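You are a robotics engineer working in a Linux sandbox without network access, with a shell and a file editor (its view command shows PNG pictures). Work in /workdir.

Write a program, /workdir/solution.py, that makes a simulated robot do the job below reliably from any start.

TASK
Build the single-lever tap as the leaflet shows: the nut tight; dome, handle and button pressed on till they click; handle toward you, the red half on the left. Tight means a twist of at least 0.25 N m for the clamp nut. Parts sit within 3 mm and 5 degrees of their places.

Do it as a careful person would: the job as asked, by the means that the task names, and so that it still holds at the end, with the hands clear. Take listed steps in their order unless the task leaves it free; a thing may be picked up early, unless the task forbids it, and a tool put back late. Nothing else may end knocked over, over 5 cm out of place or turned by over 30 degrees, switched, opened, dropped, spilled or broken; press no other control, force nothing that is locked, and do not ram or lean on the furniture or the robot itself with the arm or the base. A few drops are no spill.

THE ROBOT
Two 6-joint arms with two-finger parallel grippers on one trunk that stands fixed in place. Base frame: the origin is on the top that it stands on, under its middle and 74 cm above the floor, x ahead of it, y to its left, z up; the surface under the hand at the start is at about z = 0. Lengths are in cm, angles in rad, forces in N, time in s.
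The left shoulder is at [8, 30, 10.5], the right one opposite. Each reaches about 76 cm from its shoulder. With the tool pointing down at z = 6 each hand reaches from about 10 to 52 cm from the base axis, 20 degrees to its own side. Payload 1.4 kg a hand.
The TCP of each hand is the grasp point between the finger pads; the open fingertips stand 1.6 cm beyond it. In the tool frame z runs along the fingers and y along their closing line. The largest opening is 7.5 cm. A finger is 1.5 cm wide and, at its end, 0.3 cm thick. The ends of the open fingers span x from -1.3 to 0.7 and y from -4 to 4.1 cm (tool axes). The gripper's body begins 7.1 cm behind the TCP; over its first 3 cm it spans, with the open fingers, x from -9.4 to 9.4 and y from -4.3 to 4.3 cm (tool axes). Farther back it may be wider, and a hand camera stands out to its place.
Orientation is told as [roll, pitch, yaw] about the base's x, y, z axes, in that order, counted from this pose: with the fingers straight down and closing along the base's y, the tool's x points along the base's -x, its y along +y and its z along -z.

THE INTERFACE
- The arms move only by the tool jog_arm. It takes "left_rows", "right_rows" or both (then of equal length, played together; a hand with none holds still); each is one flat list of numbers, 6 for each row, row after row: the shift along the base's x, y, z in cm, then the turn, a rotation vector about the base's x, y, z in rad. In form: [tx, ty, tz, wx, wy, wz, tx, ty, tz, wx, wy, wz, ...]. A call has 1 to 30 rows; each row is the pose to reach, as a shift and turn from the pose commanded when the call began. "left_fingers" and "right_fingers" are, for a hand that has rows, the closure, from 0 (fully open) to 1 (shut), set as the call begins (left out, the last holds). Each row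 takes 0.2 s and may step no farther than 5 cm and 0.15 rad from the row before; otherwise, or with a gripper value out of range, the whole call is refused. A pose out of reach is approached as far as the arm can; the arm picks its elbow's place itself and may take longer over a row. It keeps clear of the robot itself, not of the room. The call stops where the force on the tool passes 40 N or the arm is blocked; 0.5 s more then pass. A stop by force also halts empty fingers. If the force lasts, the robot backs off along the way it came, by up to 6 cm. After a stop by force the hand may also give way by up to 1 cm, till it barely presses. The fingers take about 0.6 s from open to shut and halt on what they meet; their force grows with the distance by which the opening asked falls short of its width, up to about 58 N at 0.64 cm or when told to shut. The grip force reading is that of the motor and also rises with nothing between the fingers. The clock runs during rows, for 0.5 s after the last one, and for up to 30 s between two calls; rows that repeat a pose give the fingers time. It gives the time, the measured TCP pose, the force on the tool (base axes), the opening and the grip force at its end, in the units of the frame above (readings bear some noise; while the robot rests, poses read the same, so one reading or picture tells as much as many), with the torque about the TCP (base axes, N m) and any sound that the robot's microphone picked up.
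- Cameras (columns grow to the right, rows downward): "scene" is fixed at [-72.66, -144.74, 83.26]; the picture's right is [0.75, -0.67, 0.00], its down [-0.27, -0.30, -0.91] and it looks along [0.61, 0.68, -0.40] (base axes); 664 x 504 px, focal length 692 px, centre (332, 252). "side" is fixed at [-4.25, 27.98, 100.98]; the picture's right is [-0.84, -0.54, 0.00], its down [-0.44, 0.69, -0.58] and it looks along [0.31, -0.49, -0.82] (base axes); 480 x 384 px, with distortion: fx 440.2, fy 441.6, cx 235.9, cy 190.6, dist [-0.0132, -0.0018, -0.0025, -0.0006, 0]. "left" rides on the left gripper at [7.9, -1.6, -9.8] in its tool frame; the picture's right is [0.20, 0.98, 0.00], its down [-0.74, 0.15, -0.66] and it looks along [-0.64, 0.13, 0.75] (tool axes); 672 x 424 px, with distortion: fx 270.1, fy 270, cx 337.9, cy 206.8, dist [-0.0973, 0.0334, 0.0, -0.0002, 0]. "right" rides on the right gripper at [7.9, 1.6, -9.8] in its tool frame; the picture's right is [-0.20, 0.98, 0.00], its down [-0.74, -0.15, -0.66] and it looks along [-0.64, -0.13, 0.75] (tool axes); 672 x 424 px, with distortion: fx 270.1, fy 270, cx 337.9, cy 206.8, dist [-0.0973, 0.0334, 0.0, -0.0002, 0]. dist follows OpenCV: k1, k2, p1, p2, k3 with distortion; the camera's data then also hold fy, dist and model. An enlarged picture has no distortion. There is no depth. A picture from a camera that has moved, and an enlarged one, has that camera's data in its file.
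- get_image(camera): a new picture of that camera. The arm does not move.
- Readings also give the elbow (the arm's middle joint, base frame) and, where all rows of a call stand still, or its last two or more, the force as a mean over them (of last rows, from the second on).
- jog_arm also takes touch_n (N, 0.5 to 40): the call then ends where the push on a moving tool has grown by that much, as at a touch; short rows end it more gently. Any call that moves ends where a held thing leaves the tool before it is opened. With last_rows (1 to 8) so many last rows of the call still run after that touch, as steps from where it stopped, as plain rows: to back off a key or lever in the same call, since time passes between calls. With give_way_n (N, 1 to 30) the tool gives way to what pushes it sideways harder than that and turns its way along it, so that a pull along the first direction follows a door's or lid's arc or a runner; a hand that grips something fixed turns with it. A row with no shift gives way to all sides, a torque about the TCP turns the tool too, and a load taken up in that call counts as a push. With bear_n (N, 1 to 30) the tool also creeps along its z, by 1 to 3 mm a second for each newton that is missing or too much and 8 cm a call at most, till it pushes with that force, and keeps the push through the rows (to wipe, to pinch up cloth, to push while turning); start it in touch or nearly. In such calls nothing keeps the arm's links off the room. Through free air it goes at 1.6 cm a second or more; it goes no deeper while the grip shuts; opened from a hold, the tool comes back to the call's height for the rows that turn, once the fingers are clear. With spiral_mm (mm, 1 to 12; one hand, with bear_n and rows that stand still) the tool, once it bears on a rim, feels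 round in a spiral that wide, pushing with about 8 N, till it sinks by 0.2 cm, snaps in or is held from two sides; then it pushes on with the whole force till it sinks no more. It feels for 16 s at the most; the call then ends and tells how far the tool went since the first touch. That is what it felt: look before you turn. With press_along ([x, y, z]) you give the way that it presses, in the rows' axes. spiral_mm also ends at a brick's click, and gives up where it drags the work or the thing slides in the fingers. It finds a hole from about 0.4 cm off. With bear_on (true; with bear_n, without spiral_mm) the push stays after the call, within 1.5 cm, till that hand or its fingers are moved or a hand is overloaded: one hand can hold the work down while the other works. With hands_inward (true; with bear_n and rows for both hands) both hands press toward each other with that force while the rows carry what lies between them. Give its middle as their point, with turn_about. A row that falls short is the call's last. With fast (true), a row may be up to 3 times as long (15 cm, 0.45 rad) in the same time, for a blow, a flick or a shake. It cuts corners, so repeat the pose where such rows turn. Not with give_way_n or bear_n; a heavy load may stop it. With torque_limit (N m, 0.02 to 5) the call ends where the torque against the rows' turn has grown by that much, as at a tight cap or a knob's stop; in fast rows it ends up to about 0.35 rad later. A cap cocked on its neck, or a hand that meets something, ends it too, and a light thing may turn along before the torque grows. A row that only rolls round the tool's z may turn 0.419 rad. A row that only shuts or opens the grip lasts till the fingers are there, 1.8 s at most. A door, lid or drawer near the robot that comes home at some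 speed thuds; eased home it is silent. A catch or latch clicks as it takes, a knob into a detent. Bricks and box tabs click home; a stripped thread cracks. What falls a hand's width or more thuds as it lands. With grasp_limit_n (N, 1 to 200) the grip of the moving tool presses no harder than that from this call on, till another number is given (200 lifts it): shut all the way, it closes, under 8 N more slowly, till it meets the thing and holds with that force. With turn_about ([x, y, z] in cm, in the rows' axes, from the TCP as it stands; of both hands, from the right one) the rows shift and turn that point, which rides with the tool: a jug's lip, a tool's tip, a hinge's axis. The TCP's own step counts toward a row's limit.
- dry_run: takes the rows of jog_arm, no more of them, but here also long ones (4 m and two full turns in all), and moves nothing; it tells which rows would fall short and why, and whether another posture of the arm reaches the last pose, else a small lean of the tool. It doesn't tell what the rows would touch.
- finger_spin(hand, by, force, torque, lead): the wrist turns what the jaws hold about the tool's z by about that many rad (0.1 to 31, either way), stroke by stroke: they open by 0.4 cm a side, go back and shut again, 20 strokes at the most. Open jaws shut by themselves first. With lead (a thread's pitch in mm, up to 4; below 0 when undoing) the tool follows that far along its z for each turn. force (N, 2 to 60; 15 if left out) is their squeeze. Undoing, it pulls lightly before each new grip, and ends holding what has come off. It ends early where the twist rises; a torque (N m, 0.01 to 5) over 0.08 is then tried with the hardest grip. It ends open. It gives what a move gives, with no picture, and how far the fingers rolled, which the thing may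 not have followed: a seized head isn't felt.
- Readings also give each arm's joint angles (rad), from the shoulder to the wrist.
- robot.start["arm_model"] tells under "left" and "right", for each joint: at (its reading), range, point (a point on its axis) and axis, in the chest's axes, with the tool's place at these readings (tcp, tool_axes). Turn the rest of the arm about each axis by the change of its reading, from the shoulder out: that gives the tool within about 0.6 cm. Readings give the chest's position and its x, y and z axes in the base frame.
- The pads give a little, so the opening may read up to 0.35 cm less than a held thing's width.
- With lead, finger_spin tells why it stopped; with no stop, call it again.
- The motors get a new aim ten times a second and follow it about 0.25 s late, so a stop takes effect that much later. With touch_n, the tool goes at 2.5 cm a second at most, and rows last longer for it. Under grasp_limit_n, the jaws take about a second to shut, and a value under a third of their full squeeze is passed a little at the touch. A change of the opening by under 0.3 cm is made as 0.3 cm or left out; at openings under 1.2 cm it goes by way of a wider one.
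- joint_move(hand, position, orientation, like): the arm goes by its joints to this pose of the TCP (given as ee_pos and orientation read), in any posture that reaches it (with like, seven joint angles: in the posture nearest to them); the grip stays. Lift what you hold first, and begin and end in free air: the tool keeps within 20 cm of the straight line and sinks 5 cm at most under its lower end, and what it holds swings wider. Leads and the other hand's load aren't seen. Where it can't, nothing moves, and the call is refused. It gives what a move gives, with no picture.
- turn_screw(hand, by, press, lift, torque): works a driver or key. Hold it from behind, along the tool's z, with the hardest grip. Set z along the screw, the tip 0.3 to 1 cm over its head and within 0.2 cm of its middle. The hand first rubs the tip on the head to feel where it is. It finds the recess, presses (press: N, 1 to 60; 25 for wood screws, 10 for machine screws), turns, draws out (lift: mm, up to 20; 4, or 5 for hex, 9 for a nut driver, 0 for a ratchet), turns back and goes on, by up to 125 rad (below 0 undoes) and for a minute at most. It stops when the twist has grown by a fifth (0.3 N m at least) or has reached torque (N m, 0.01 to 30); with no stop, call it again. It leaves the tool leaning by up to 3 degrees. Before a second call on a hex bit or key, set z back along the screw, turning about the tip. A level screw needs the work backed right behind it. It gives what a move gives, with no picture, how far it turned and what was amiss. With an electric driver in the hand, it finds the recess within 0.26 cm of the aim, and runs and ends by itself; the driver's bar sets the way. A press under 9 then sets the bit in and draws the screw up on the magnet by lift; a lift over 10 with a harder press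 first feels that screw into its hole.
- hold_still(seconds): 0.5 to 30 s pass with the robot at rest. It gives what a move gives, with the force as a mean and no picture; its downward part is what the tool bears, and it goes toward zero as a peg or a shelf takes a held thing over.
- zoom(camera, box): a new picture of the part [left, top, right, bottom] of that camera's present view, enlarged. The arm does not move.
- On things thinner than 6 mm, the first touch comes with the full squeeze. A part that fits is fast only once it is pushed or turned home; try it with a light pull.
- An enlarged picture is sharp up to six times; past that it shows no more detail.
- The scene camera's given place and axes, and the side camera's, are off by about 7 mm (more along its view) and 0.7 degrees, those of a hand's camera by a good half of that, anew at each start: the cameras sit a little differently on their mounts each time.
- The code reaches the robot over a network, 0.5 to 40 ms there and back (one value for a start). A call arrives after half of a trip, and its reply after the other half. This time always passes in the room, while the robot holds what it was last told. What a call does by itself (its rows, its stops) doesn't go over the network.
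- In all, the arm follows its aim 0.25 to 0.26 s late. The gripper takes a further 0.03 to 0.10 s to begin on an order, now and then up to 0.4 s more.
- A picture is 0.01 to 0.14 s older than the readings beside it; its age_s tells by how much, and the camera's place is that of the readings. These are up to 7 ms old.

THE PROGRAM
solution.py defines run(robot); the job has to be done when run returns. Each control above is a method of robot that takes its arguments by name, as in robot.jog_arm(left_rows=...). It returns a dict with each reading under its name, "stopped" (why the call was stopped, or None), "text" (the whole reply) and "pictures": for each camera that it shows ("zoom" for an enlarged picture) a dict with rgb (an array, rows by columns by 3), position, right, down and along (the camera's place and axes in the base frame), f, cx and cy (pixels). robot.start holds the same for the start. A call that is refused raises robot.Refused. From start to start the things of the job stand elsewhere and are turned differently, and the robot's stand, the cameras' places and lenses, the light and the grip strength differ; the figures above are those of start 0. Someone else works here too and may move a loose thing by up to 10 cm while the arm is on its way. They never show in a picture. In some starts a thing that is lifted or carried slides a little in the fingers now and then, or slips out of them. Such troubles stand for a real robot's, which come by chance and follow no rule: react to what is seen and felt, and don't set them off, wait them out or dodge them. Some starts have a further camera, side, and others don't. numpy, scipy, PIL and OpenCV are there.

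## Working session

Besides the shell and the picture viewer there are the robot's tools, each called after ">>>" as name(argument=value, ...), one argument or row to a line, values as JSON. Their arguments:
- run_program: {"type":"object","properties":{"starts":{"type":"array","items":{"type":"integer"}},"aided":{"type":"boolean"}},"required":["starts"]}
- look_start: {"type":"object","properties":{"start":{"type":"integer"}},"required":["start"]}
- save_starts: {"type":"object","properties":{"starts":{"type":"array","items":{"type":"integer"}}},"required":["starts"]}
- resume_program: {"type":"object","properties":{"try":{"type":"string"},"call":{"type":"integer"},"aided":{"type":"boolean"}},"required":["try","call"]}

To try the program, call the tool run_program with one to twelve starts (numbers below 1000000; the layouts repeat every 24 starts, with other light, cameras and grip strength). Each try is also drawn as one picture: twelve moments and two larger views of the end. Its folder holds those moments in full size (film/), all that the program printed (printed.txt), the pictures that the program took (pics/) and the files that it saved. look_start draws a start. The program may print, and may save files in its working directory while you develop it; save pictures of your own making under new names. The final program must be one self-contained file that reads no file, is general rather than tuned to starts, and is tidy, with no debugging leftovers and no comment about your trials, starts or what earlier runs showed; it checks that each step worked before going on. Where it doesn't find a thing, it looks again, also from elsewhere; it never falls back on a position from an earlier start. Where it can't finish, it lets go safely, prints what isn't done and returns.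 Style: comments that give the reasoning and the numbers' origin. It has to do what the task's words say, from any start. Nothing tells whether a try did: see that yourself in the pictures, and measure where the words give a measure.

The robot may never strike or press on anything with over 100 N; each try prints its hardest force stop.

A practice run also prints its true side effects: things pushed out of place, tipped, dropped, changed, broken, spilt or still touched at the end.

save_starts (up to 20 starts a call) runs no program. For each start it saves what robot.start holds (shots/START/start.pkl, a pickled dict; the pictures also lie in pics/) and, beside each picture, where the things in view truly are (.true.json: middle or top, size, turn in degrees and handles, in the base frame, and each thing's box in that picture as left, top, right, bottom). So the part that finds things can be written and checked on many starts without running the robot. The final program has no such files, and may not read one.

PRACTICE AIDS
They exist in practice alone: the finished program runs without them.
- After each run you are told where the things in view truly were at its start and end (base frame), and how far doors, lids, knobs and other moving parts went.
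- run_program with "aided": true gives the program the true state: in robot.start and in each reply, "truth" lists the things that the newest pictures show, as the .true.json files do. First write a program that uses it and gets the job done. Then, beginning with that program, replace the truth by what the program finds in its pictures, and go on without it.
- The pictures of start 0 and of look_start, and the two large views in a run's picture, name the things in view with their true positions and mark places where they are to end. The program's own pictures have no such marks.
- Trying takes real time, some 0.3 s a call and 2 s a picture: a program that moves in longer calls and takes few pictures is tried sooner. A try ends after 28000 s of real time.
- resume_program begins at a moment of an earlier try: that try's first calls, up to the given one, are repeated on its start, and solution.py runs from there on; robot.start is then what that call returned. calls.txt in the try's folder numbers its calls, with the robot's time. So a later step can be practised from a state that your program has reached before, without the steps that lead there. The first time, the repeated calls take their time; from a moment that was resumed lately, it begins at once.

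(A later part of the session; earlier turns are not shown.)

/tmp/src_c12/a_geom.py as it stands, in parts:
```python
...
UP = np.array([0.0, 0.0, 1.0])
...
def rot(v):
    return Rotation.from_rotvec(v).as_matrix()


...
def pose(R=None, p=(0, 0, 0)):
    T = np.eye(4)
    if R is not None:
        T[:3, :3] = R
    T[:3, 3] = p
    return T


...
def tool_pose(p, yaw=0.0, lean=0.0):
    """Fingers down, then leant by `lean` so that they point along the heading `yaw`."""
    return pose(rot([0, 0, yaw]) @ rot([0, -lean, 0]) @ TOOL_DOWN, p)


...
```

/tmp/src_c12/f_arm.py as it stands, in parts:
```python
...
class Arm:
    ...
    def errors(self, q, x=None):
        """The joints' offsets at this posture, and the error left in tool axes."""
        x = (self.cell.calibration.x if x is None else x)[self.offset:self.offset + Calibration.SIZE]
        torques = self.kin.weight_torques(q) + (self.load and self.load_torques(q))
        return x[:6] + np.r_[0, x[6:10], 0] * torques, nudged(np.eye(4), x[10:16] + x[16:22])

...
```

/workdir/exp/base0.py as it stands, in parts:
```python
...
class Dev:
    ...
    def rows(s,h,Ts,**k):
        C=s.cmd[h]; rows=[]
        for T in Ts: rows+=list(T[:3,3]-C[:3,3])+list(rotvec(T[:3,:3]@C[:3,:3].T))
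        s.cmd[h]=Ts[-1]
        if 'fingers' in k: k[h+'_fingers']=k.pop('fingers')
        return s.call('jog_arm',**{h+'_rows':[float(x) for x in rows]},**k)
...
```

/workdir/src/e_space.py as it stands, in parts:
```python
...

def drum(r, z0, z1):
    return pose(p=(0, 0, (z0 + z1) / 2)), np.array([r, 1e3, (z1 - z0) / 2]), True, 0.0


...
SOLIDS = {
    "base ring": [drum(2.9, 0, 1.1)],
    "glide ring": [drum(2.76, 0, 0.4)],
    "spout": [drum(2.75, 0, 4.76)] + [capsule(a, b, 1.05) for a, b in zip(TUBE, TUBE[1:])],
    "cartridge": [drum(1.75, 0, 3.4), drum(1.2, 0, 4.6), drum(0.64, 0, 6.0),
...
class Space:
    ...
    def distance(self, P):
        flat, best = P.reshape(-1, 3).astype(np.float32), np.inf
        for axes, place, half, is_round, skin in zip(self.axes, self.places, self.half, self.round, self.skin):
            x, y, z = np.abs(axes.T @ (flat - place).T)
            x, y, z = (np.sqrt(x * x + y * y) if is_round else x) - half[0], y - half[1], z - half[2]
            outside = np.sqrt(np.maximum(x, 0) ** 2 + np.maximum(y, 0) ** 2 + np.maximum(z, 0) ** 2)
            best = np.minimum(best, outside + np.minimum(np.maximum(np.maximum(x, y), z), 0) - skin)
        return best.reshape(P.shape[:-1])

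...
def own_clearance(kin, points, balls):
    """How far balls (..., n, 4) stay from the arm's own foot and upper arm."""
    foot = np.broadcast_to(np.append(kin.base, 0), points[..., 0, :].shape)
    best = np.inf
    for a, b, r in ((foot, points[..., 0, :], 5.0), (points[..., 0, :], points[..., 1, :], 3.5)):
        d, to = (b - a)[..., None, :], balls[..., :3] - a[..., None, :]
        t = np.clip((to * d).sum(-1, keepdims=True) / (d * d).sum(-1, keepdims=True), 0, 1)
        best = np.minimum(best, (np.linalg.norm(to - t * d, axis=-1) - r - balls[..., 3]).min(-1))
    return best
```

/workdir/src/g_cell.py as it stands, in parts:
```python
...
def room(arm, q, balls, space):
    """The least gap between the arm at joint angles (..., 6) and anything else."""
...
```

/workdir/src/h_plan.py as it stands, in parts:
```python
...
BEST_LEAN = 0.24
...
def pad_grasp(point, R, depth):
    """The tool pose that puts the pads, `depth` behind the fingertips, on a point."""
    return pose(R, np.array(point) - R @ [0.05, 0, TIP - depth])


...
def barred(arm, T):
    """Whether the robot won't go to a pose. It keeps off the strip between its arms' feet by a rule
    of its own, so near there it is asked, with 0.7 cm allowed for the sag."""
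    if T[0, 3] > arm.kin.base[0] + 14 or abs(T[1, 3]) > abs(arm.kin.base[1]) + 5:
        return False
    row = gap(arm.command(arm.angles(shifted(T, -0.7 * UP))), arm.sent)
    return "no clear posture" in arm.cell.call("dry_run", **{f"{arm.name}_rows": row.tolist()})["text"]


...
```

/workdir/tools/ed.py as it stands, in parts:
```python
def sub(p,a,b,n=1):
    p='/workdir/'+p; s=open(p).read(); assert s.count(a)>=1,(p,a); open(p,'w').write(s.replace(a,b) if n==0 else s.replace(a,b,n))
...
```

```bash
cd /workdir; cat src/m_steps.py src/z_run.py; cat src/f_arm.py
```

```text
# ------------------------------------------------------------------ the steps
def recover(cell):
    """Empties the hands after a setback, and notes where the part has got to."""
    for arm in cell.arms:
        if arm.held is None:
            continue
        thing, T = arm.held, arm.held_pose
        on_tap, lost = inv(cell.tap) @ T, arm.opening < max(arm.held_width - 0.8, 0.25)
        # No loose part lies within the tap's board.
        over_tap = norm(on_tap[:2, 3]) < 5
        if lost:
            arm.load = 0.0
            arm.take_up_load()
        if over_tap and on_tap[2, 3] < PARTS[thing.kind].entry - 0.3:
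            arm.line(arm.true_pose())
            let_go(cell, arm, flat_pose(0, 0, on_tap[2, 3], yaw_of(on_tap)))
        elif lost:
            arm.held, thing.quality, thing.blur, thing.tumbled = None, 0.0, 5.0, True
            thing.T = flat_pose(T[0, 3], T[1, 3], 0, yaw_of(T)) @ SET_DOWN[thing.kind][0]
            if over_tap:
                cell.stack[thing] = flat_pose(0, 0, PARTS[thing.kind].entry, yaw_of(on_tap))
            arm.line(shifted(arm.true_pose(), 2 * UP))
        else:
            if over_tap:
                arm.line(shifted(arm.true_pose(), max(stack_top(cell) + 1.5 - T[2, 3], 0) * UP))
            look_in_hand(cell, arm)
            put_down(cell, arm)


def look_at_tap(cell, step, guesses=()):
    """Measures a part on the tap with the hand that is nearer, from up to three places."""
    arm = min(cell.arms, key=lambda a: norm(a.true_pose()[:2, 3] - cell.tap[:2, 3]) + norm(a.kin.base - cell.tap[:2, 3]))
    for attempt in range(3):
        if (go_to_view(cell, arm, step.thing, arm.read_angles(), 2.0 * attempt + step.whim)
                and inspect(cell, arm, step.thing, guesses)):
            return True
    return False


def sits_home(cell, step):
    """Looks whether a part is down and level. The task allows 3 mm and 5 degrees."""
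    thing = step.thing
    yaw = yaw_of(cell.stack[thing])
    guesses = [shifted(step.home(yaw), rise * UP) for rise in np.arange(0, step.part.entry - step.seat + 0.5, 0.7)]
    if not look_at_tap(cell, step, guesses) and not thing.sure:
        # It fell over the tap, but not onto it.
        del cell.stack[thing]
        return False
    T = cell.stack[thing]
    if T[2, 3] > step.seat + 0.27 or tilt_of(inv(step.home(yaw_of(T))) @ T) > 0.08:
        return False
    cell.stack[thing], thing.quality = step.home(yaw_of(T)), 1.0
    return True


def swivel(cell, step, yaw):
    plan = take(cell, lambda: plan_on_tap(cell, step, step.home(yaw), swivel=True), step.whim)
    Fitting(cell, step, plan).swivel()


def straighten(cell, spout):
    """Looks whether the spout points to the front, and swivels it there if not.

    The task allows 5 degrees. The aim is 2, which leaves room for the picture's errors, or 4 after many tries.
    """
    if not look_at_tap(cell, spout):
        raise Setback("the spout doesn't show on the tap")
    yaw = yaw_of(cell.stack[spout.thing])
    cell.stack[spout.thing] = spout.home(yaw)
    straight = abs(yaw) < math.radians(min(2 + spout.whim, 4))
    if not straight:
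        swivel(cell, spout, 0.0)
        spout.whim += 0.25
    return straight


def best_plan(cell, step):
    """The cheapest way onto the tap for any part of the step's kind; looks for one if none is known."""
    things = [thing for thing in cell.things if thing.kind == step.kind and thing not in cell.stack]
    if all(thing.quality < 0.5 for thing in things):
        survey(cell, [min(things, key=lambda thing: thing.T is None)], 12)
    plans = [plan_fitting(cell, thing, step) for thing in things if thing.quality >= 0.5]
    if not plans:
        raise Setback(f"the {step.kind} isn't to be found")
    return min(plans, key=lambda plan: plan.cost)


def make_room(cell, step):
    """Swivels the spout aside where it makes a part hard to get at."""
    spout, plan = cell.step_for("spout"), best_plan(cell, step)
    if spout.thing not in cell.stack or plan.cost < 4.5:
        return
    now, gains = cell.stack[spout.thing], {}
    for yaw in (0.0, -0.45, 0.45, -0.9, 0.9):
        if plan_on_tap(cell, spout, spout.home(yaw), swivel=True).cost < math.inf:
            cell.stack[spout.thing] = spout.home(yaw)
            gains[yaw] = min(plan.cost, 50) - plan_fitting(cell, plan.thing, step).cost - abs(yaw)
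            cell.stack[spout.thing] = now
    if max(gains.values(), default=0) > 1.5:
        swivel(cell, spout, max(gains, key=gains.get))


def advance(cell, step):
    """Brings a step one move nearer to its end; tells whether it is done."""
    # The button should be in line with both the tap and the handle, so it takes half of the handle's error.
    yaw = yaw_of(cell.stack[cell.step_for("handle").thing]) / 2 if step.kind == "button" else 0.0
    if step.thing in cell.stack:
        if sits_home(cell, step) and step.secured:
            return True
        if step.thing in cell.stack:
            target = step.home(yaw if step.part.keyed else yaw_of(cell.stack[step.thing]))
            plan = take(cell, lambda: plan_on_tap(cell, step, target, swivel=False), step.whim)
            fitting = Fitting(cell, step, plan)
            if fitting.height > step.halt + 0.25:
                fitting.slide_on(fitting.height)
            fitting.finish()
        return False
    make_room(cell, step)
    plan = take(cell, lambda: best_plan(cell, step), step.whim)
    step.thing = plan.thing
    lift(cell, plan.arm)
    if plan.target is None:
        put_down(cell, plan.arm)
        step.whim += 0.2
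    else:
        plan.target = flat_pose(0, 0, 0, yaw) @ plan.target
        fitting = Fitting(cell, step, plan)
        fitting.approach()
        fitting.slide_on(step.part.entry)
        fitting.finish()
    return False


def persist(cell, step, action):
    """Repeats an action till it reports success, and mends what goes wrong on the way."""
    step.whim = 0.0
    for _ in range(16):
        try:
            recover(cell)
            if action(cell, step):
                return True
        except Setback as setback:
            print(f"{step.kind}: {setback}")
            step.whim += 0.5
            if step.whim > 4:
                break
    return False
def build(cell):
    """Does the job; gives what isn't done."""
    wake_up(cell)
    survey(cell, cell.things, 12)
    if not cell.tap_found or not cell.leaflet.sure:
        return ["the tap's body or the leaflet, which tells its front, wasn't found; nothing is built"]
    cell.disturbed = True
    spout = cell.step_for("spout")
    for number, step in enumerate(cell.steps):
        if step.kind == "handle":
            # Later the lever is in the way of a hand that swivels the spout.
            persist(cell, spout, straighten)
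        if not persist(cell, step, advance):
            return [f"the {later.kind} isn't fitted" for later in cell.steps[number:]]
    persist(cell, spout, straighten)
    # What has clicked is fast, and isn't forced round.
    return [f"the {step.kind} sits askew" for step in cell.steps
            if step.part.keyed and abs(yaw_of(cell.stack[step.thing])) > math.radians(5)]


def withdraw(cell):
    """Puts down whatever is still held, and takes both hands away from the work."""
    for _ in range(3):
        try:
            recover(cell)
            for arm in cell.arms:
                park(arm)
            return
        except Setback as setback:
            print(f"withdrawing: {setback}")


def run(robot):
    cell = Cell(robot)
    try:
        undone = build(cell)
    except Setback as setback:
        undone = [f"the work couldn't begin: {setback}"]
    withdraw(cell)
    print("Not done: " + "; ".join(undone) + "." if undone else "The tap is built.")
# -------------------------------------------------------------------- the arms
class Setback(Exception):
    """A step went wrong in a way that a fresh look and another try may mend."""


# The motors act as springs (N m a radian): their readings against the force, on pressing the table.
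STIFFNESS = np.array([80.0, 80.0, 80.0, 10.0, 10.0, 10.0])
# A tremor of about twice each joint's friction (rad) lets the joints come to rest on their aim.
TREMOR = np.array([0.011, 0.012, 0.012, 0.02, 0.014, 0.016])
FULL_OPENING = 7.5
# Only the spout is heavy enough to bend the arm much: its weight (N) and centre, by the joints' wind-up.
SPOUT_WEIGHT, SPOUT_CENTRE = 4.0, (5.4, 0, 4.2)


class Calibration:
    """A Kalman filter for how far each hand truly lies from its readings, and for the tap's place.

    For each arm: 6 joint offsets, 4 sags under its own weight, a lasting error of the camera's
    mount (6) and an error that holds only near the present posture (6).
    """
    SIZE = 22
    LOCAL = np.array([0.07] * 3 + [0.004] * 3)

    def __init__(self):
        self.x = np.r_[np.tile(np.r_[np.zeros(6), 1e-3, 1.5e-3, 8e-3, 7e-3, np.zeros(12)], 2), 0, 0, 0]
        deviation = np.r_[0.012, [0.02] * 5, 1e-3, 1.5e-3, 7e-3, 5e-3, [0.07] * 3, [0.006] * 3, self.LOCAL]
        self.P = np.diag(np.r_[deviation, deviation, 1, 1, 1] ** 2)

    def tap_pose(self, x=None):
        px, py, yaw = (self.x if x is None else x)[-3:]
        return flat_pose(px, py, 0, yaw)

    def set_tap(self, arm, T):
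        """Enters the tap where an arm sees it, so that its place shares that arm's errors."""
        share = -self.sensitivity(arm, T, False)[[0, 1, 5], :-3]
        self.x[-3:] = T[0, 3], T[1, 3], yaw_of(T)
        self.P[-3:, :-3] = share @ self.P[:-3, :-3]
        self.P[:-3, -3:] = self.P[-3:, :-3].T
        self.P[-3:, -3:] = self.P[-3:, :-3] @ share.T + np.diag([0.3, 0.3, 0.02]) ** 2

    def fade(self, arm, moved):
        """The local error is forgotten as the joints move on; any move may take up some play."""
        keep, part = 0.85 * math.exp(-moved / 0.4), slice(arm.offset + 16, arm.offset + 22)
        self.x[part] *= keep
        self.P[part] *= keep
        self.P[:, part] *= keep
        self.P[part, part] += np.diag(self.LOCAL ** 2) * (1 - keep ** 2)

    def sensitivity(self, arm, T, on_tap):
        """How the pose that a thing at T seems to have changes with each number of the filter."""
        q, J = arm.read_angles(), np.zeros((6, len(self.x)))
        now, in_tap = arm.true_pose(q), inv(self.tap_pose()) @ T
        for k in [*range(arm.offset, arm.offset + self.SIZE), *((-3, -2, -1) if on_tap else ())]:
            x = self.x.copy()
            x[k] += 1e-6
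            J[:, k] = gap(now @ inv(arm.true_pose(q, x)) @ (self.tap_pose(x) @ in_tap if on_tap else T), T) / 1e-6
        return J

    def update(self, J, S, seen, covariance):
        """Takes in a fit that began with covariance S, moved by `seen` and ended with `covariance`."""
        gain = self.P @ J.T @ np.linalg.inv(S)
        self.x += gain @ seen
        self.P -= gain @ (S - covariance) @ gain.T
        self.P = (self.P + self.P.T) / 2


class Arm:
    """One arm. Its methods take and give true poses; the calibration turns them into commands."""

    def __init__(self, cell, name):
        self.cell, self.name, start = cell, name, cell.robot.start
        self.side = 1 if name == "left" else -1
        self.offset = Calibration.SIZE * (name == "right")
        self.kin = Kinematics(start["arm_model"][name], np.array(start["chest position"]))
        self.lens = start["pictures"][name]
        self.held, self.held_width, self.load = None, 0.0, 0.0
        self.in_hand = self.as_gripped = np.eye(4)
        self.take_up_load()
        # The camera's place in tool axes as described; fit_mount corrects it.
        s = self.side
        axes = np.array([[0.203 * s, 0.979, 0], [-0.738, 0.153 * s, -0.657], [-0.643, 0.133 * s, 0.754]])
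        self.mount = pose(Rotation.from_matrix(axes.T).as_matrix(), (7.9, -1.63 * s, -9.77))

    # ---- readings
    def reading(self, key):
        return self.cell.readings[f"{self.name}_{key}"]

    def read_pose(self):
        return pose(Rotation.from_euler("xyz", self.reading("orientation")).as_matrix() @ TOOL_DOWN,
                    self.reading("ee_pos"))

    def read_angles(self):
        return self.kin.inverse(self.read_pose())[0]

    @property
    def opening(self):
        return self.reading("opening")

    @property
    def held_pose(self):
        return self.true_pose() @ self.in_hand

    def load_torques(self, q):
        """What the load asks of each joint at the angles (..., 6)."""
        T = self.kin.forward(q[..., None, :] + 1e-5 * np.eye(7, 6))
        energy = self.load / 100 * T[..., 2, :] @ self.in_hand @ (*SPOUT_CENTRE, 1)
        return (energy[..., 6:] - energy[..., :6]) / 1e-5

    def command(self, q):
        """The pose to be sent for joint angles (..., 6): it winds the joints up to bear the load."""
        limits = self.kin.limits + (0.005, -0.005)
        return self.kin.forward(np.clip(q - self.load_torques(q) / STIFFNESS, *limits.T))

    def errors(self, q, x=None):
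        """The joints' offsets at this posture, and the error left in tool axes."""
        x = (self.cell.calibration.x if x is None else x)[self.offset:self.offset + Calibration.SIZE]
        torques = self.kin.weight_torques(q) + (self.load and self.load_torques(q))
        return x[:6] + np.r_[0, x[6:10], 0] * torques, nudged(np.eye(4), x[10:16] + x[16:22])

    def true_pose(self, q=None, x=None):
        q = self.read_angles() if q is None else q
        offsets, rest = self.errors(q, x)
        return self.kin.forward(q + offsets) @ rest

    def angles(self, T, force=0.0):
        """The joint command that brings the tool truly to T, and presses straight down there."""
        offsets, rest = self.errors(self.kin.inverse(T)[0])
        q = self.kin.inverse(T @ inv(rest))[0] - offsets
        if force:
            # The push acts along the axis of the held part, or else through the tool point.
            lever = np.zeros(3) if self.held is None else T[:3, :3] @ self.in_hand[:3, 3] / 100
            J = self.kin.jacobian(q)
            q = q + (J[:3].T @ (-force * UP) / 100 + J[3:].T @ np.cross(lever, -force * UP)) / STIFFNESS
        return q

    # ---- moves
    def run(self, commands, opening=None):
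        """Plays joint commands as rows; tells whether it got through them, for a row that is out of
        reach ends a call. Any stop, by force or for a lost part, is a setback."""
        poses, before = [self.sent], self.read_angles()
        for T in self.command(np.array(commands)):
            last, d = poses[-1], gap(T, poses[-1])
            count = math.ceil(max(norm(d[:3]) / 4.8, norm(d[3:]) / 0.14, 1e-9))
            poses += [nudged(last, d * k / count) for k in range(1, count + 1)]
        poses, through = poses[1:], True
        fingers = {} if opening is None else {f"{self.name}_fingers": float(np.clip(1 - opening / FULL_OPENING, 0, 1))}
        while poses and through:
            now, poses = poses[:30], poses[30:]
            rows = np.concatenate([gap(T, self.sent) for T in now]).tolist()
            reply = self.cell.call("jog_arm", **{f"{self.name}_rows": rows}, **fingers)
            through = not reply["stopped"] and "out of reach" not in reply["text"]
            self.aim, self.sent = commands[-1], now[-1]
        if not through:
            self.take_up_load()
        self.cell.calibration.fade(self, norm(self.read_angles() - before))
        if reply["stopped"]:
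            raise Setback(reply["stopped"])
        return through

    def tremble(self, commands, strength, fading):
        """Plays joint commands with a tremor that fades over the last rows. Its offsets swap their
        sign each row, and are so combined that the tool point hardly moves."""
        signs = np.array(list(itertools.product((1, -1), repeat=6))) * TREMOR
        quiet = signs[np.linalg.norm(signs @ self.kin.jacobian(commands[-1])[:3].T, axis=1).argmin()]
        left = np.arange(len(commands))[::-1]
        self.run(commands + np.outer(strength * np.minimum(left / fading, 1) * (-1) ** left, quiet))

    def line_commands(self, T, speed):
        start = self.true_pose(self.aim)
        d = gap(T, start)
        # 0.2 s a row; a turn counts as the way of a point 15 cm off.
        count = math.ceil(max(norm(d[:3]), 15 * norm(d[3:])) / (0.2 * speed) + 0.5)
        return [self.angles(nudged(start, d * t)) for t in eased(count)]

    def line(self, T, speed=5.0):
        self.tremble(self.line_commands(T, speed), 0.7, 2)

    def steady(self, T, speed=4.0):
        """Goes straight to T and comes to rest there in spite of friction; gives how far it is off."""
        commands = self.line_commands(T, speed)
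        self.tremble(commands + commands[-1:] * 9, 1.0, 9)
        return gap(self.true_pose(), T)

    def take_up_load(self):
        """In free air, what a tremor leaves of the way is sag: from now on the commands make up for it."""
        self.aim = self.read_angles()
        self.sent = self.command(self.aim)

    def settle(self, T, tolerance):
        for attempt in range(3):
            off = self.steady(T)
            if norm(off[:3]) < tolerance and norm(off[3:]) < tolerance / 10:
                return
            if attempt and norm(off[:3]) > 1.0:
                raise Setback("the hand doesn't get to its place")
            self.take_up_load()

    def set_opening(self, opening):
        self.run([self.aim] * 4, opening)

    def set_load(self, load):
        """Takes a weight onto the arm, or leaves it to what the part stands on."""
        if load != self.load:
            self.load = load
            self.run([self.aim] * 2)

    # ---- pictures
    def look(self, at=None, radius=None):
        """A picture of the hand's camera: all of it, or enlarged round a ball at `at`."""
        T = self.true_pose()
        if at is None:
            picture = self.cell.call("get_image", camera=self.name)["pictures"][self.name]
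        else:
            box = zoom_box(self.lens, apply(inv(T @ self.mount), at), radius)
            picture = self.cell.call("zoom", camera=self.name, box=box)["pictures"]["zoom"]
        view = View(picture, T @ self.mount)
        other = self.cell.other(self)
        rods = MAST + arm_rods(other.kin, other.read_angles())
        robot = Shape(*(rod(a, b, r + 1) for a, b, r in rods),
                      *(moved(piece, other.true_pose()) for piece in hand_pieces(other.opening, 1)))
        view.blockers = [(Shape(*hand_pieces(self.opening, 0.12)), inv(self.mount)), (robot, inv(view.T))]
        return view

    def fit_mount(self, picture):
        """Finds where the camera sits on this start from the fingers that it sees; gives the score."""
        view = View(picture, self.mount)
        fingers = Shape(*(finger(self.opening, side, count=6) for side in (1, -1)))
        fingers.creased[:] = False
        best = Fit(np.eye(4))
        for depth in (0, -0.4, 0.4, -0.8, 0.8):
            T = best_slide(view, fingers, pose(p=depth * self.mount[:3, 2]), 20).T
            fit = refine([view], fingers, T, spread(0.35, 0.004), (6, 4, 3, 2, 2), prior=np.eye(4))
            best = max(best, fit, key=lambda f: f.score)
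        if best.score > 0.6:
            self.mount = inv(best.T) @ self.mount
        return best.score


def eased(count):
    """Shares of a way for `count` rows, with a gentle start and end."""
    pace = np.minimum(np.minimum(np.arange(1, count + 1), np.arange(count, 0, -1)) / 2.5, 1)
    return np.cumsum(pace) / pace.sum()


def zoom_box(lens, C, radius):
    """The part of a camera's picture that holds a ball at C (camera axes); six times is its limit."""
    height, width = lens["rgb"].shape[:2]
    x = C[:2] / max(C[2], 1.0)
    k1, k2 = (0, 0) if lens.get("dist") is None else lens["dist"][:2]
    r2 = min(x @ x, 1.5)
    uv = np.array([lens["cx"], lens["cy"]]) + lens["f"] * x * (1 + k1 * r2 + k2 * r2 * r2)
    half = np.clip(lens["f"] * radius / max(C[2], 1.0), height / 12, height / 2 - 1) * np.array([width / height, 1])
    uv = np.clip(uv, half, (width, height) - half)
    return np.r_[uv - half, uv + half].tolist()
```

```bash
cd /workdir; cat src/c_parts.py; cat tools/plans.py; cat tools/rp.py; cat exp/full.py; cat exp/dev.py
```

```text
# ---------------------------------------------------------------- the things
# All sizes are measured from enlarged pictures of the parts. Each part has its origin in the
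# middle of its underside, z up, and x toward the front of the finished tap.
BOARD_TOP, BODY_TOP, BODY_FLOOR = 1.8, 10.3, 8.0
# The tube's straight part is cut into lengths, so that those before a lens show while the rest lies behind it.
SPOUT_PATH = [(2.3, 2.24), (3.0, 2.24), *np.linspace((3.81, 2.25), (15.06, 7.76), 7), (15.47, 7.87), (15.9, 7.85),
              (16.29, 7.68), (16.6, 7.38), (16.79, 7.01), (17.27, 5.64)]
LEVER = pose(rot([0, -0.252, 0]), (0, 0, 0.957))
# These stand far out from their axis.
LEVERED = ("spout", "handle")
# The leaflet is an A3 sheet that leans back on a stand.
SHEET = pose(rot([0, -0.47, 0]), (0, 0, 0.1))


def shoulder(r, z, width, height, n):
    return [(r - width + width * math.cos(a), z - height + height * math.sin(a))
            for a in np.linspace(0, math.pi / 2, n)]


def pieces_of(kind, n):
    """The pieces of one thing, with n sides to a circle."""
    if kind == "base ring":
        return [washer(2.15, 2.9, 1.1, 0.085, 0.055, CHROME, n)]
    if kind == "glide ring":
        return [washer(2.15, 2.765, 0.41, 0.08, 0.05, WHITE, n)]
    if kind == "spout":
        return [washer(2.15, 2.75, 4.755, 0.12, 0.05, CHROME, n), pipe(SPOUT_PATH, 1.055, CHROME, n // 2)]
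    if kind == "cartridge":
        return [lathe([(0, 0), (1.74, 0), (1.74, 3.4), (1.2, 3.4), (1.2, 4.6), (0, 4.6)],
                      [BLUE, BLUE, BLUE, WHITE, WHITE], n),
                block((-0.45, -0.45, 4.4), (0.45, 0.45, 6.0), WHITE, 0.05),
                block((1.6, -0.25, 0.2), (2.01, 0.25, 3.27), YELLOW)]
    if kind == "nut":
        return [lathe([(2.1, 0), (2.4, 0), (2.4, 2.545), (2.345, 2.6), (1.295, 2.6), (1.295, 2.2),
                       (2.1, 2.2), (2.1, 0)], BRASS, n)]
    if kind == "dome":
        return [lathe([(2.45, 0), (2.75, 0)] + shoulder(2.75, 3.63, 0.78, 0.78, 5)
                      + [(1.35, 3.63), (1.35, 3.2), (2.45, 2.9), (2.45, 0)], CHROME, n)]
    if kind == "handle":
        return [lathe([(0, 0.135), (2.25, 0.135)] + shoulder(2.25, 1.98, 0.29, 0.29, 4)
                      + [(0.39, 1.98), (0.39, 2.48), (0.29, 2.575), (0, 2.575)], CHROME, n),
                moved(rounded_bar(1.5, 8.69, 0.875, 0.345, CHROME), LEVER)]
    if kind == "button":
        # Seen from the front (+x), the left is -y.
        halves = np.where(np.arange(n) < n // 2, BLUE, RED)
        profile = [(0, 0.85), (0.41, 0.85), (0.41, 0.15), (0.56, 0), (1, 0), (1, 0.9), (0.9, 1), (0, 1)]
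        return [lathe(profile, np.tile(halves, (7, 1)), n)]
    if kind == "tap":
        profile = [(0, 1.3), (2.1, 1.3), (2.1, BOARD_TOP), (2.1, 3.9), (2.1, 4.1), (2.1, 7.31), (2.1, 7.51),
                   (2.1, BODY_TOP - 0.075), (2.025, BODY_TOP), (1.88, BODY_TOP), (1.79, BODY_TOP - 0.09),
                   (1.79, BODY_FLOOR), (0, BODY_FLOOR)]
        return [lathe(profile, [HIDDEN, WOOD, BRASS, BLACK, BRASS, BLACK] + [BRASS] * 5 + [HIDDEN], n),
                block((-5.5, -7, 0), (5.5, 7, BOARD_TOP), WOOD, 0.1)]
    if kind == "peg board":
        return [block((-4, -4.5, 0), (18, 4.5, 1.2), WOOD), lathe([(0, 1), (1.9, 1), (1.9, 5.8), (0, 5.8)], WOOD, n)]
    if kind == "ribbed board":
        return [block((-8.5, -3.5, 0), (8.5, 3.5, 0.8), WOOD)] + [
            block((x - 0.4, -3.3, 0.5), (x + 0.4, 3.3, 1.6), WOOD) for x in (-5.7, -3.3, 3.3, 5.7)]
    if kind == "leaflet":
        frames = [((-0.1, y - 0.03, 1), (0.01, y + 0.03, 27)) for y in range(-20, 21, 10)]
        frames += [((-0.1, -20, z - 0.03), (0.01, 20, z + 0.03)) for z in np.linspace(1, 27, 4)]
        return [moved(block(lo, hi, PAPER), SHEET) for lo, hi in [((-0.3, -21, 0), (0, 21, 29.7)), *frames]]
    raise KeyError(kind)


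_shapes = {}


def shape_of(kind, n=48):
    if (kind, n) not in _shapes:
        _shapes[kind, n] = Shape(*pieces_of(kind, n))
    return _shapes[kind, n]


# ------------------------------------------------------------ the robot's bulk
# A finger's sections from the tip back, in tool axes: z, x from and to, inner and outer face.
# They are fitted to the fingers' outlines in the hand cameras.
FINGER = [(1.6, -0.36, 0.58, 0.02, 0.27), (1.35, -0.62, 0.65, 0.0, 0.3), (0.0, -1.82, 0.65, 0.01, 0.54),
          (-1.2, -2.89, 0.67, 0.08, 0.75), (-2.6, -4.16, 0.7, 0.17, 1.31), (-4.0, -5.42, 0.71, 0.25, 1.89),
          (-5.4, -7.8, 0.6, 0.32, 2.56), (-6.5, -9.4, 0.6, 0.32, 2.6)]
TIP = FINGER[0][0]


def finger(opening, side, grow=0.0, count=len(FINGER)):
    rings = []
    for k, (z, x0, x1, inner, outer) in enumerate(FINGER[:count]):
        y0, y1 = sorted((side * (opening / 2 + inner - grow), side * (opening / 2 + outer + grow)))
        z += grow * (k == 0)
        rings.insert(0, np.array([(x0 - grow, y0, z), (x1 + grow, y0, z), (x1 + grow, y1, z), (x0 - grow, y1, z)]))
    ends = [r.mean(0) + 1e-3 * (r - r.mean(0)) for r in (rings[0], rings[-1])]
    return loft([ends[0]] + rings + [ends[1]], [HIDDEN] + [BLACK] * count)


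def rod(a, b, radius, n=8):
    z = unit(np.subtract(b, a))
    x = unit(np.cross(z, [0.3, 0.5, 0.8]))
    length = norm(np.subtract(b, a))
    return moved(lathe([(0, 0), (radius, 0), (radius, length), (0, length)], BLACK, n),
                 pose(np.stack([x, np.cross(z, x), z], 1), a))


def hand_pieces(opening, grow=0.0):
    return [finger(opening, 1, grow), finger(opening, -1, grow),
            block((-9.4 - grow, -6.2 - grow, -8.0), (1.6 + grow, 6.2 + grow, -6.5), BLACK),
            rod((-4.4, 0, -9), (-4.4, 0, -20), 3.0 + grow)]


# The camera mast between the arms: foot, then the pole that leans back.
MAST = [((0, 0, 0), (0, 0, 9), 4.8), ((0, 0, 9), (-16, 0, 55), 2.2), ((-16, 0, 55), (-14, 0, 80), 2.2)]
import sys,re; sys.path.insert(0,'/workdir/tools')
from rp import *
TAPS=json.load(open('/workdir/tools/taps.json'))
def make(s):
    if os.path.exists(f'/workdir/runs/018_start{s}'):
        cell=load_ck('018',s,'survey')['cell']; cell.chance=np.random.default_rng(0)
        for t in cell.things:
            if t.T is None: t.T=[true_pose_of(u) for u in saved_truth(s) if KINDS[u['name']]==t.kind][0]
        if not cell.walls: cell.calibration.x[-1]=TAPS[str(s)][2]
    else:
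        cell=Cell(FakeRobot(load_start(s))); cell.things=[]
        for t in saved_truth(s):
            th=Thing(KINDS[t['name']]); th.T=true_pose_of(t); th.quality=1; cell.things.append(th)
        cell.calibration.x[-3:]=TAPS[str(s)]; cell.tap_found=True
    L=[t for t in cell.things if t.kind=='leaflet'][0]
    rear = apply(inv(cell.tap) @ L.T, [(-19.3, -21, 0), (-19.3, 21, 0)])[:, 0].min()
    cell.walls = [cuboid((rear - 100, -200, -10), (rear + 3, 200, 200), cell.tap)]
    return cell
import sv,lib
lib.barred=lambda arm,T: False
def route(cell,th,step):
    txt=step.kind[:4]+':'
    for k in range(5):
        p=plan_fitting(cell,th,step)
        if p.cost==math.inf: txt+='NONE'; break
        txt+='%s%.1f(%.2f%s)'%(p.arm.name[0],p.cost,tilt_of(-th.T@p.grasp),'n' if p.opening-p.width<1 else '')
        if p.target is not None: break
        a=p.arm; a.held,a.in_hand,a.held_width=th,inv(p.grasp),p.width
        try: T=choose_place(cell,a)
        except Setback as e: txt+='NOPLACE'; a.held=None; break
        a.held=None; th.T=levelled(th.kind,T); txt+='>[%d,%d tip %.2f r%d]'%(*T[:2,3],norm(gap(T,th.T)[3:]),rest_of(th.kind,T))
    return txt
def fresh(s):
    cell=make(s); cell.steps=[Step(*row) for row in STEPS]; cell.stack={}
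    for t in cell.things: t.failures=[]
    for a in cell.arms: a.load=0.0
    return cell
if __name__=='__main__':
  for s in map(int,sys.argv[1:]):
    cell=fresh(s); out=[]; t0=time.time(); steps=cell.steps
    for step in steps:
        L=[t for t in cell.loose() if t.kind==step.kind]
        th=step.thing=min(L,key=lambda t:norm(t.T[:2,3]-cell.tap[:2,3]))
        out.append(route(cell,th,step)); cell.stack[th]=step.home()
    print(s,'%.0fs'%(time.time()-t0),' '.join(out),flush=True)
import sys,io; sys.path.insert(0,'/workdir/tools')
from sv import *
class _U(pickle.Unpickler):
    def persistent_load(self,p): return globals()[p[1]] if p[0]=='cls' else None
def load_ck(run,s,tag):
    st,n,clock=_U(open(f'/workdir/runs/{run}_start{s}/ck_{tag}.pkl','rb')).load(); return st
def whole_views(run,s,cell):
    for f in sorted(glob.glob(f'/workdir/runs/{run}_start{s}/pics/*.png')):
        name=f.split('_')[-1][:-4]
        if name not in('left','right') or f.split('/')[-1].startswith('000'): continue
        arm=cell.arms[name=='right']; v=View(load_pic(f))
        v.blockers=[(Shape(*hand_pieces(0,0.12)),inv(arm.mount))]
        yield f.split('/')[-1],arm,v
def wrap_method(cls,name,after):
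    f=getattr(cls,name)
    def g(self,*a,**k):
        r=f(self,*a,**k); after(r,self,*a,**k); return r
    setattr(cls,name,g)
def announced(name,text):
    f=globals()[name]
    def g(*a,**k):
        say(name.upper(),text(*a,**k)); return f(*a,**k)
    globals()[name]=g
TRUE_NAME={v:k for k,v in KINDS.items()}
def truth(kind): show_truth(TRUE_NAME[kind])
def plan_text(p):
    return '%s %s cost %.1f %s lean %.2f open %.1f at %s target %s'%(p.thing.kind,p.arm.name,p.cost,'VIA' if p.target is None else 'final',tilt_of(-p.grasp),p.opening,p.thing.T[:2,3],'' if p.target is None else np.r_[p.target[:3,3],yaw_of(p.target)])
logged('best_plan',lambda r,*a: say('plan',plan_text(r)))
announced('grip',lambda cell,plan: plan_text(plan))
logged('grip',lambda r,cell,plan: say('gripped',r,plan.arm.opening,plan.arm.reading('grasp_force'),plan.arm.read_angles(),g6(gap(inv(plan.arm.in_hand),plan.grasp)) if r else ''))
logged('locate',lambda r,cell,arm,thing,whole: (say('located',thing.kind,'off %.2f'%r,cell.pose_of(thing)[:3,3]),truth(thing.kind)))
logged('inspect',lambda r,cell,arm,thing,*a: (say('inspected',thing.kind,r,g6(gap(cell.stack[thing],np.eye(4)))),truth(thing.kind)))
logged('examine',lambda f,cell,arm,kind,*a: sys._getframe(2).f_code.co_name=='locate' and keep(f.view,shape_of(kind),f,kind,'LOCATE'))
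logged('look_in_hand',lambda r,cell,arm: truth(arm.held.kind))
announced('put_down',lambda cell,arm: arm.held.kind)
logged('choose_place',lambda r,cell,arm: say('place',r[:3,3],'tilt %.2f yaw %.2f'%(tilt_of(r),yaw_of(r)),'tool lean %.2f'%tilt_of(-r@inv(arm.in_hand))))
announced('let_go',lambda cell,arm,on_tap=None: '%s %s'%(arm.held.kind,(arm.true_pose()@arm.in_hand)[:3,3]))
announced('swivel',lambda cell,step,yaw: '%s %.2f'%(step.kind,yaw))
announced('survey',lambda cell,wanted,tries: [t.kind for t in wanted][:2])
logged('go_to_view',lambda r,cell,arm,thing,*a: say('view',thing.kind,arm.name,arm.true_pose()[:3,3],'lean %.2f'%tilt_of(-arm.true_pose())))
wrap_method(Arm,'steady',lambda r,self,*a: say('  steady',g6(r)))
def fstate(self):
    return 'z %.2f %s F %s M %s op %.2f'%(self.height,g6(gap(self.arm.held_pose,self.goal(self.height)))[[0,1,3,4,5]],self.arm.reading('ft_force'),self.arm.reading('wrist_torque'),self.arm.opening)
wrap_method(Fitting,'see',lambda r,self,*a,**k: say('  see',fstate(self)))
wrap_method(Fitting,'play',lambda r,self,h,f=0,t=0,**k: say('  play to %.2f F %.0f turn %.2f:'%(np.ravel(h)[-1],np.ravel(f)[-1],np.ravel(t)[-1]),fstate(self)))
for _n in ('approach','slide_on','press','tighten','swivel'):
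    def _w(n):
        f=getattr(Fitting,n)
        def g(self,*a):
            say(n.upper(),self.step.kind,*a); f(self,*a); say('done',n,self.step.secured); truth(self.step.kind)
        setattr(Fitting,n,g)
    _w(_n)
_init=Setback.__init__
def _sb(self,*a): _init(self,*a); say('SETBACK',*a)
Setback.__init__=_sb
_persist=persist; _S['p']=0; _S['skip']=0
def persist(cell,step,action):
    _S['p']+=1
    if _S['p']<_S['skip']: return True
    checkpoint('p%d'%_S['p'],dict(cell=cell,p=_S['p']))
    say('=====',action.__name__,step.kind); r=_persist(cell,step,action); say('RESULT',action.__name__,step.kind,r,'whim',step.whim,'cpu %.0f'%time.process_time()); return r
_run=run
def run(robot):
    global Cell,wake_up,survey
    st=resumed(robot)
    if st:
        cell=_S['cell']=st['cell']; cell.readings=robot.start; _S['skip']=st['p']; real=survey
        cell.disturbed=True
        for s in cell.steps: s.__dict__.setdefault('whim',0.0)
        for t in cell.things:
            t.__dict__.setdefault('tumbled',False)
            if t.kind in open('/workdir/forget.txt').read().split(','): t.quality,t.tumbled,t.blur,t.T=0.0,True,5.0,flat_pose(t.T[0,3]+3,t.T[1,3]-2)
        def first(*a):
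            global survey
            survey=real
        wake_up=lambda cell: None; survey=first
        undone=build(cell); withdraw(cell); print(undone)
    else: _run(robot)
    say('END')
def snap(arm,tag,radius=16):
    cell=arm.cell; ims=[]
    for cam in ('scene','side'):
        p=cell.robot.start['pictures'].get(cam) if cam in cell.robot.start['pictures'] else None
        if p is None: continue
        C=np.array([p['right'],p['down'],p['along']])@(arm.true_pose()[:3,3]+4*UP-p['position'])
        ims.append(cell.call('zoom',camera=cam,box=zoom_box(p,C,radius))['pictures']['zoom']['rgb'])
    ims.append(cell.call('get_image',camera=arm.name)['pictures'][arm.name]['rgb'])
    _S['k']+=1; cv2.imwrite('o%03d_%03d_snap%s.jpg'%(_S['k'],_S['n'],tag),np.hstack([cv2.resize(i,(i.shape[1]*424//i.shape[0],424)) for i in ims])[...,::-1])
    say('SNAP',tag,'o%d'%_S['k'],arm.read_angles(),'F',arm.reading('ft_force'),'M',arm.reading('wrist_torque'))
wrap_method(Arm,'steady',lambda r,self,T,*a: r[2]>.45 and self.held is None and self.true_pose()[2,3]<4 and snap(self,'blocked'))

_steady=Arm.steady
def _weigh(self,T,speed=4.0):
    r=_steady(self,T,speed)
    if self.held is not None:
        with open('weigh.txt','a') as f: print(json.dumps(dict(n=_S['n'],kind=self.held.kind,arm=self.name,load=self.load,aim=self.aim.tolist(),read=self.read_angles().tolist(),sent=self.kin.inverse(self.sent)[0].tolist(),in_hand=self.in_hand.tolist(),F=self.reading('ft_force'),M=self.reading('wrist_torque'))),file=f)
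    return r
Arm.steady=_weigh
import pickle, os, time, sys, json, glob
np.set_printoptions(precision=2,suppress=True,linewidth=200)
START=int(os.getcwd().split('start')[-1].split('_')[0]) if 'start' in os.getcwd() else 0
_out=open('out.txt','w'); _S={'n':0,'k':0,'cell':None}
def say(*a):
    c=_S['cell']; print('[%d %.0fs]'%(_S['n'],c.readings['clock'] if c else 0),*a,file=_out,flush=True)
def g6(d): return np.r_[d[:3],np.degrees(d[3:])].round(2)
_call=Cell.call
def call(self,name,**k):
    _S['cell']=self; r=_call(self,name,**k); _S['n']+=1
    if 'truth' in r: _S['truth']=r['truth']
    extra=[l for l in r['text'].splitlines() if not l.startswith(('left_','right_','chest','clock','left joints','right joints'))]
    if extra and name not in('zoom','get_image','dry_run'): say('  TEXT',name,' | '.join(extra)[:300])
    return r
Cell.call=call
def overlay(view,bodies,tag):
    im=view.rgb.copy()
    for sh,T in bodies:
        e=view.edge_points(sh,T,4)
        for (u,v) in e['uv']:
            im[int(v+.5),int(u+.5)]=(255,0,255)
    _S['k']+=1; cv2.imwrite('o%03d_%03d_%s.jpg'%(_S['k'],_S['n'],tag),im[...,::-1],[cv2.IMWRITE_JPEG_QUALITY,92])
def logged(name,show):
    f=globals()[name]
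    def g(*a,**k):
        r=f(*a,**k); show(r,*a,**k); return r
    globals()[name]=g
def keep(view,sh,f,name,text=''):
    say('   fit',name,'score %.2f n %d surprise %.0f'%(f.score,f.count,f.surprise),g6(gap(f.T,f.prior)),text,'o%d'%(_S['k']+1))
    overlay(view,[(sh,f.T)],name.replace(' ',''))
def miss(kind,T):
    c=lambda T: apply(T,(7.6,0,4.5)) if kind=='spout' else apply(T,(7,0,0)) if kind=='peg board' else T[:3,3]
    L=[true_pose_of(t) for t in saved_truth(START) if KINDS[t['name']]==kind]
    if not L: return 0,0
    B=min(L,key=lambda B:norm(c(B)-c(T)))
    if kind=='spout' and abs(B[2,2])<.5: return norm((c(B)-c(T))[:2]),math.degrees(tilt_of(T)-tilt_of(B))
    return norm((c(B)-c(T))[:2]),math.degrees(wrap(math.atan2(T[1,0],T[0,0])-math.atan2(B[1,0],B[0,0])))
_search=search; _S['quiet']=0
def search(view,shape,poses,covariance,others=(),keep_=2,**k):
    f=_search(view,shape,poses,covariance,others,k.get('keep',keep_))
    if not _S['quiet']: keep(view,shape,f,next((k[0] for k,s in _shapes.items() if s is shape),'tap'))
    return f
def quiet(name):
    f=globals()[name]
    def g(*a,**k):
        _S['quiet']+=1
        try: return f(*a,**k)
        finally: _S['quiet']-=1
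    globals()[name]=g
quiet('examine'); quiet('check_known')
logged('rated',lambda f,sight,kind,fit,*a: hasattr(f,'view') and keep(f.view,shape_of(kind),f,kind,'col %.2f share %.2f EX q %.2f range %.0f off %.1f yaw %.0f'%(f.colour,f.share,f.quality,norm(f.T[:3,3]-f.view.eye),*miss(kind,f.T))))
logged('offers',lambda r,cell,arm,sight,kind,rests: r and say('   offers',kind,['%.2f/%.2f off %.0f'%(f.quality,f.colour,miss(kind,f.T)[0]) for f in r]))
def _known(r,cell,arm,sight): _S['sight']=sight
logged('check_known',_known)
def _scan(r,cell,arm,*a,**k):
    v=_S['sight'].view; b=v.blockers; v.blockers=b[:2]
    overlay(v,[(sh,v.T@A) for sh,A in b[2:]],'scan')
    say('SCAN',arm.name,arm.read_angles(),'missing',[t.kind for t in cell.things if not t.sure],'o%d'%_S['k'])
logged('scan',_scan)
KINDS={'base ring':'base ring','glide ring':'glide ring','tap spout':'spout','tap cartridge':'cartridge','clamp nut':'nut','dome cover':'dome','tap handle':'handle','red and blue button':'button','single-lever tap leaflet':'leaflet','peg board':'peg board','ribbed board':'ribbed board'}
def true_pose_of(t):
    k=KINDS[t['name']]; c=np.array(t['centre']); yaw=math.radians(t['yaw'])
    if k=='leaflet': return flat_pose(c[0],c[1],0,yaw)@flat_pose(0,-9.65,0,-math.pi/2)
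    if k=='peg board': return flat_pose(c[0],c[1],0,yaw)@flat_pose(7,0,0,math.pi)
    if k=='ribbed board': return flat_pose(c[0],c[1],0,yaw)
    R=rot([0,0,yaw-math.pi/2])
    if k=='spout':
        R=R@rot([0,math.radians(t['tilt']),0]); return pose(R,c-R@[7.6,0,4.5])
    if k=='handle': c=c-R@[3.1,0,0]
    return pose(R,(c[0],c[1],t['foot_top_z'][0]))
def saved_truth(s):
    T={}
    for f in glob.glob(f'/workdir/shots/{s%24}/pics/*.true.json'):
        for t in json.load(open(f))['things']: T[(t['name'],tuple(t['centre']))]=t
    return list(T.values())
def show_truth(name=''):
    for t in _S.get('truth',[]):
        if name in t['name']: say('   TRUE',t['name'],t['centre'],'yaw',t['yaw'],'tilt',t['tilt'],t['foot_top_z'])
import io
class _P(pickle.Pickler):
    def persistent_id(self,o):
        if isinstance(o,type) and globals().get(o.__name__) is o: return ('cls',o.__name__)
        if o is _S.get('robot'): return ('robot',)
class _U(pickle.Unpickler):
    def persistent_load(self,p): return globals()[p[1]] if p[0]=='cls' else _S['robot']
def checkpoint(tag,state):
    with open('ck_%s.pkl'%tag,'wb') as f: _P(f).dump((state,_S['n'],_S['cell'].readings['clock']))
    say('CHECKPOINT',tag,'call',_S['n'])
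def resumed(robot):
    """the state of the checkpoint named in /workdir/resume.txt, if this is a resumed try"""
    _S['robot']=robot
    if robot.start.get('clock',1)==0: return None
    state,_S['n'],clock=_U(open('/workdir/'+open('/workdir/resume.txt').read().strip(),'rb')).load()
    return state
```

```bash
cd /workdir; cp -r src /tmp/src_c13; cat > /tmp/e.py <<'EOF'
import sys; sys.path.insert(0,'tools')
from ed import *
p='src/e_space.py'
sub(p,'''def drum(r, z0, z1):
    return pose(p=(0, 0, (z0 + z1) / 2)), np.array([r, 1e3, (z1 - z0) / 2]), True, 0.0
''','''def drum(r, z0, z1, bore=-1e3):
    return pose(p=(0, 0, (z0 + z1) / 2)), np.array([r, bore, (z1 - z0) / 2]), True, 0.0
''')
sub(p,'''    "base ring": [drum(2.9, 0, 1.1)],
    "glide ring": [drum(2.76, 0, 0.4)],
''','''    "base ring": [drum(2.9, 0, 1.1, bore=2.15)],
    "glide ring": [drum(2.76, 0, 0.4, bore=2.15)],
''')
sub(p,'''            x, y, z = (np.sqrt(x * x + y * y) if is_round else x) - half[0], y - half[1], z - half[2]
''','''            if is_round:
                x = y = np.sqrt(x * x + y * y)
            x, y, z = x - half[0], (half[1] - y if is_round else y - half[1]), z - half[2]
''')
sub(p,'''    """How far balls (..., n, 4) stay from the arm's own foot and upper arm."""
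    foot = np.broadcast_to(np.append(kin.base, 0), points[..., 0, :].shape)
    best = np.inf
    for a, b, r in ((foot, points[..., 0, :], 5.0), (points[..., 0, :], points[..., 1, :], 3.5)):
''','''    """How far balls (..., n, 4) stay from the arm's own foot and upper arm, and from the zone round its
    plate that the robot won't enter: 4.1 cm by its dry runs, and 1.2 cm for the readings' errors."""
    shoulder, best = points[..., 0, :], np.inf
    foot = np.broadcast_to(np.append(kin.base, 0), shoulder.shape)
    for a, b, r in ((foot, shoulder, 5.0), (shoulder, points[..., 1, :], 3.5),
                    (foot + (0, -7.3, 2.9), foot + (0, 7.3, 2.9), 5.3)):
''')
p='src/h_plan.py'
sub(p,'''        if kind == "spout":
            # Across the tube: from above''','''        if kind.endswith("ring"):
            # By the wall, which takes the least room. A flat finger in the bore adds 0.2 cm to its width.
            wall, depth = part.width / 2 - 1.95, 0.3 * part.top
            for side, lean, a in itertools.product((1, -1), (0, BEST_LEAN, 0.48), around):
                point = rot(a * UP) @ (0, side * (part.width - wall) / 2, 0.15 + depth + 0.53 * math.sin(lean))
                rows.append((pad_grasp(point, tool_pose(UP, a, lean)[:3, :3], depth), wall, -1, 0.4))
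        if kind == "spout":
            # Across the tube: from above''')
sub(p,'''    """Whether the robot won't go to a pose. It keeps off the strip between its arms' feet by a rule
    of its own, so near there it is asked, with 0.7 cm allowed for the sag."""''','''    """Whether the robot won't go to a pose. It keeps clear of itself by a rule of its own, so near
    its trunk it is asked, with 0.7 cm allowed for the sag."""''')
EOF
python /tmp/e.py; sed -n 1,60p src/a_geom.py | grep -n "def tool_pose" -A12; grep -n "def tool_pose" -A10 src/a_geom.py; cat tools/sv.py | head -40; cat tools/lib.py | head -20
```

```text
65:def tool_pose(p, yaw=0.0, lean=0.0):
66-    """Fingers down, then leant by `lean` so that they point along the heading `yaw`."""
67-    return pose(rot([0, 0, yaw]) @ rot([0, -lean, 0]) @ TOOL_DOWN, p)
68-
69-
70-def blend(A, B, t):
71-    return nudged(A, t * gap(B, A))
72-
73-
74-def gap(A, B):
75-    """The shift and the turn that lead from pose B to pose A."""
import sys; sys.path.insert(0,'/workdir/tools')
from lib import *
def load_survey(s):
    f=sorted(glob.glob(f'/workdir/runs/*_start{s}/survey.pkl'))[-1]
    return pickle.load(open(f,'rb'))
if __name__=='__main__':
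    s=int(sys.argv[1]); st,log=load_survey(s)
    ims=[p['rgb'][::-1,::-1] for c,t,p,r in log if t==sys.argv[2]]
    print([(c,t) for c,t,p,r in log])
    H,W=ims[0].shape[:2]; cols=3
    while len(ims)%cols: ims.append(ims[0]*0)
    M=np.vstack([np.hstack(ims[i:i+cols]) for i in range(0,len(ims),cols)])
    Image.fromarray(M).save('/tmp/m.png')
src=open('/workdir/exp/dev.py').read()
exec(src[src.index('KINDS='):src.index('def show_truth')])
class FakeRobot:
    def __init__(s,start): s.start=start
def survey_views(s,tags='AB',cal=True):
    """yields (cell, arm, tag, view) with the cell's readings set to those of the picture"""
    st,log=load_survey(s); cell=Cell(FakeRobot(st))
    for a in cell.arms: a.fit_mount(st['pictures'][a.name])
    for c,t,p,r in log:
        if t not in tags: continue
        cell.readings=r; arm=cell.arms[c=='right']; T=arm.true_pose(); cell.calibration.fade(arm,1.)
        cell.robot.get_image=lambda camera,p=p: dict(pictures={camera:p},text='')
        yield cell,arm,t,arm.look()
import glob,json,pickle,sys,os,time
for _p in sorted(glob.glob('/workdir/src/*.py')):
    exec(compile(open(_p).read(),_p,'exec'))
sys.path.insert(0,'/workdir/tools')
from mont import mont
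from PIL import Image
np.set_printoptions(precision=3,suppress=True,linewidth=170)
def load_start(s): return pickle.load(open(f'/workdir/shots/{s}/start.pkl','rb'))
def load_truth(s):
    T={}
    for f in glob.glob(f'/workdir/shots/{s}/pics/*.true.json'):
        for t in json.load(open(f))['things']: T[(t['name'],tuple(t['centre']))]=t
    return list(T.values())
def load_pic(f):
    d=json.load(open(f[:-4]+'.json')); d['rgb']=np.array(Image.open(f).convert('RGB')); return d
```

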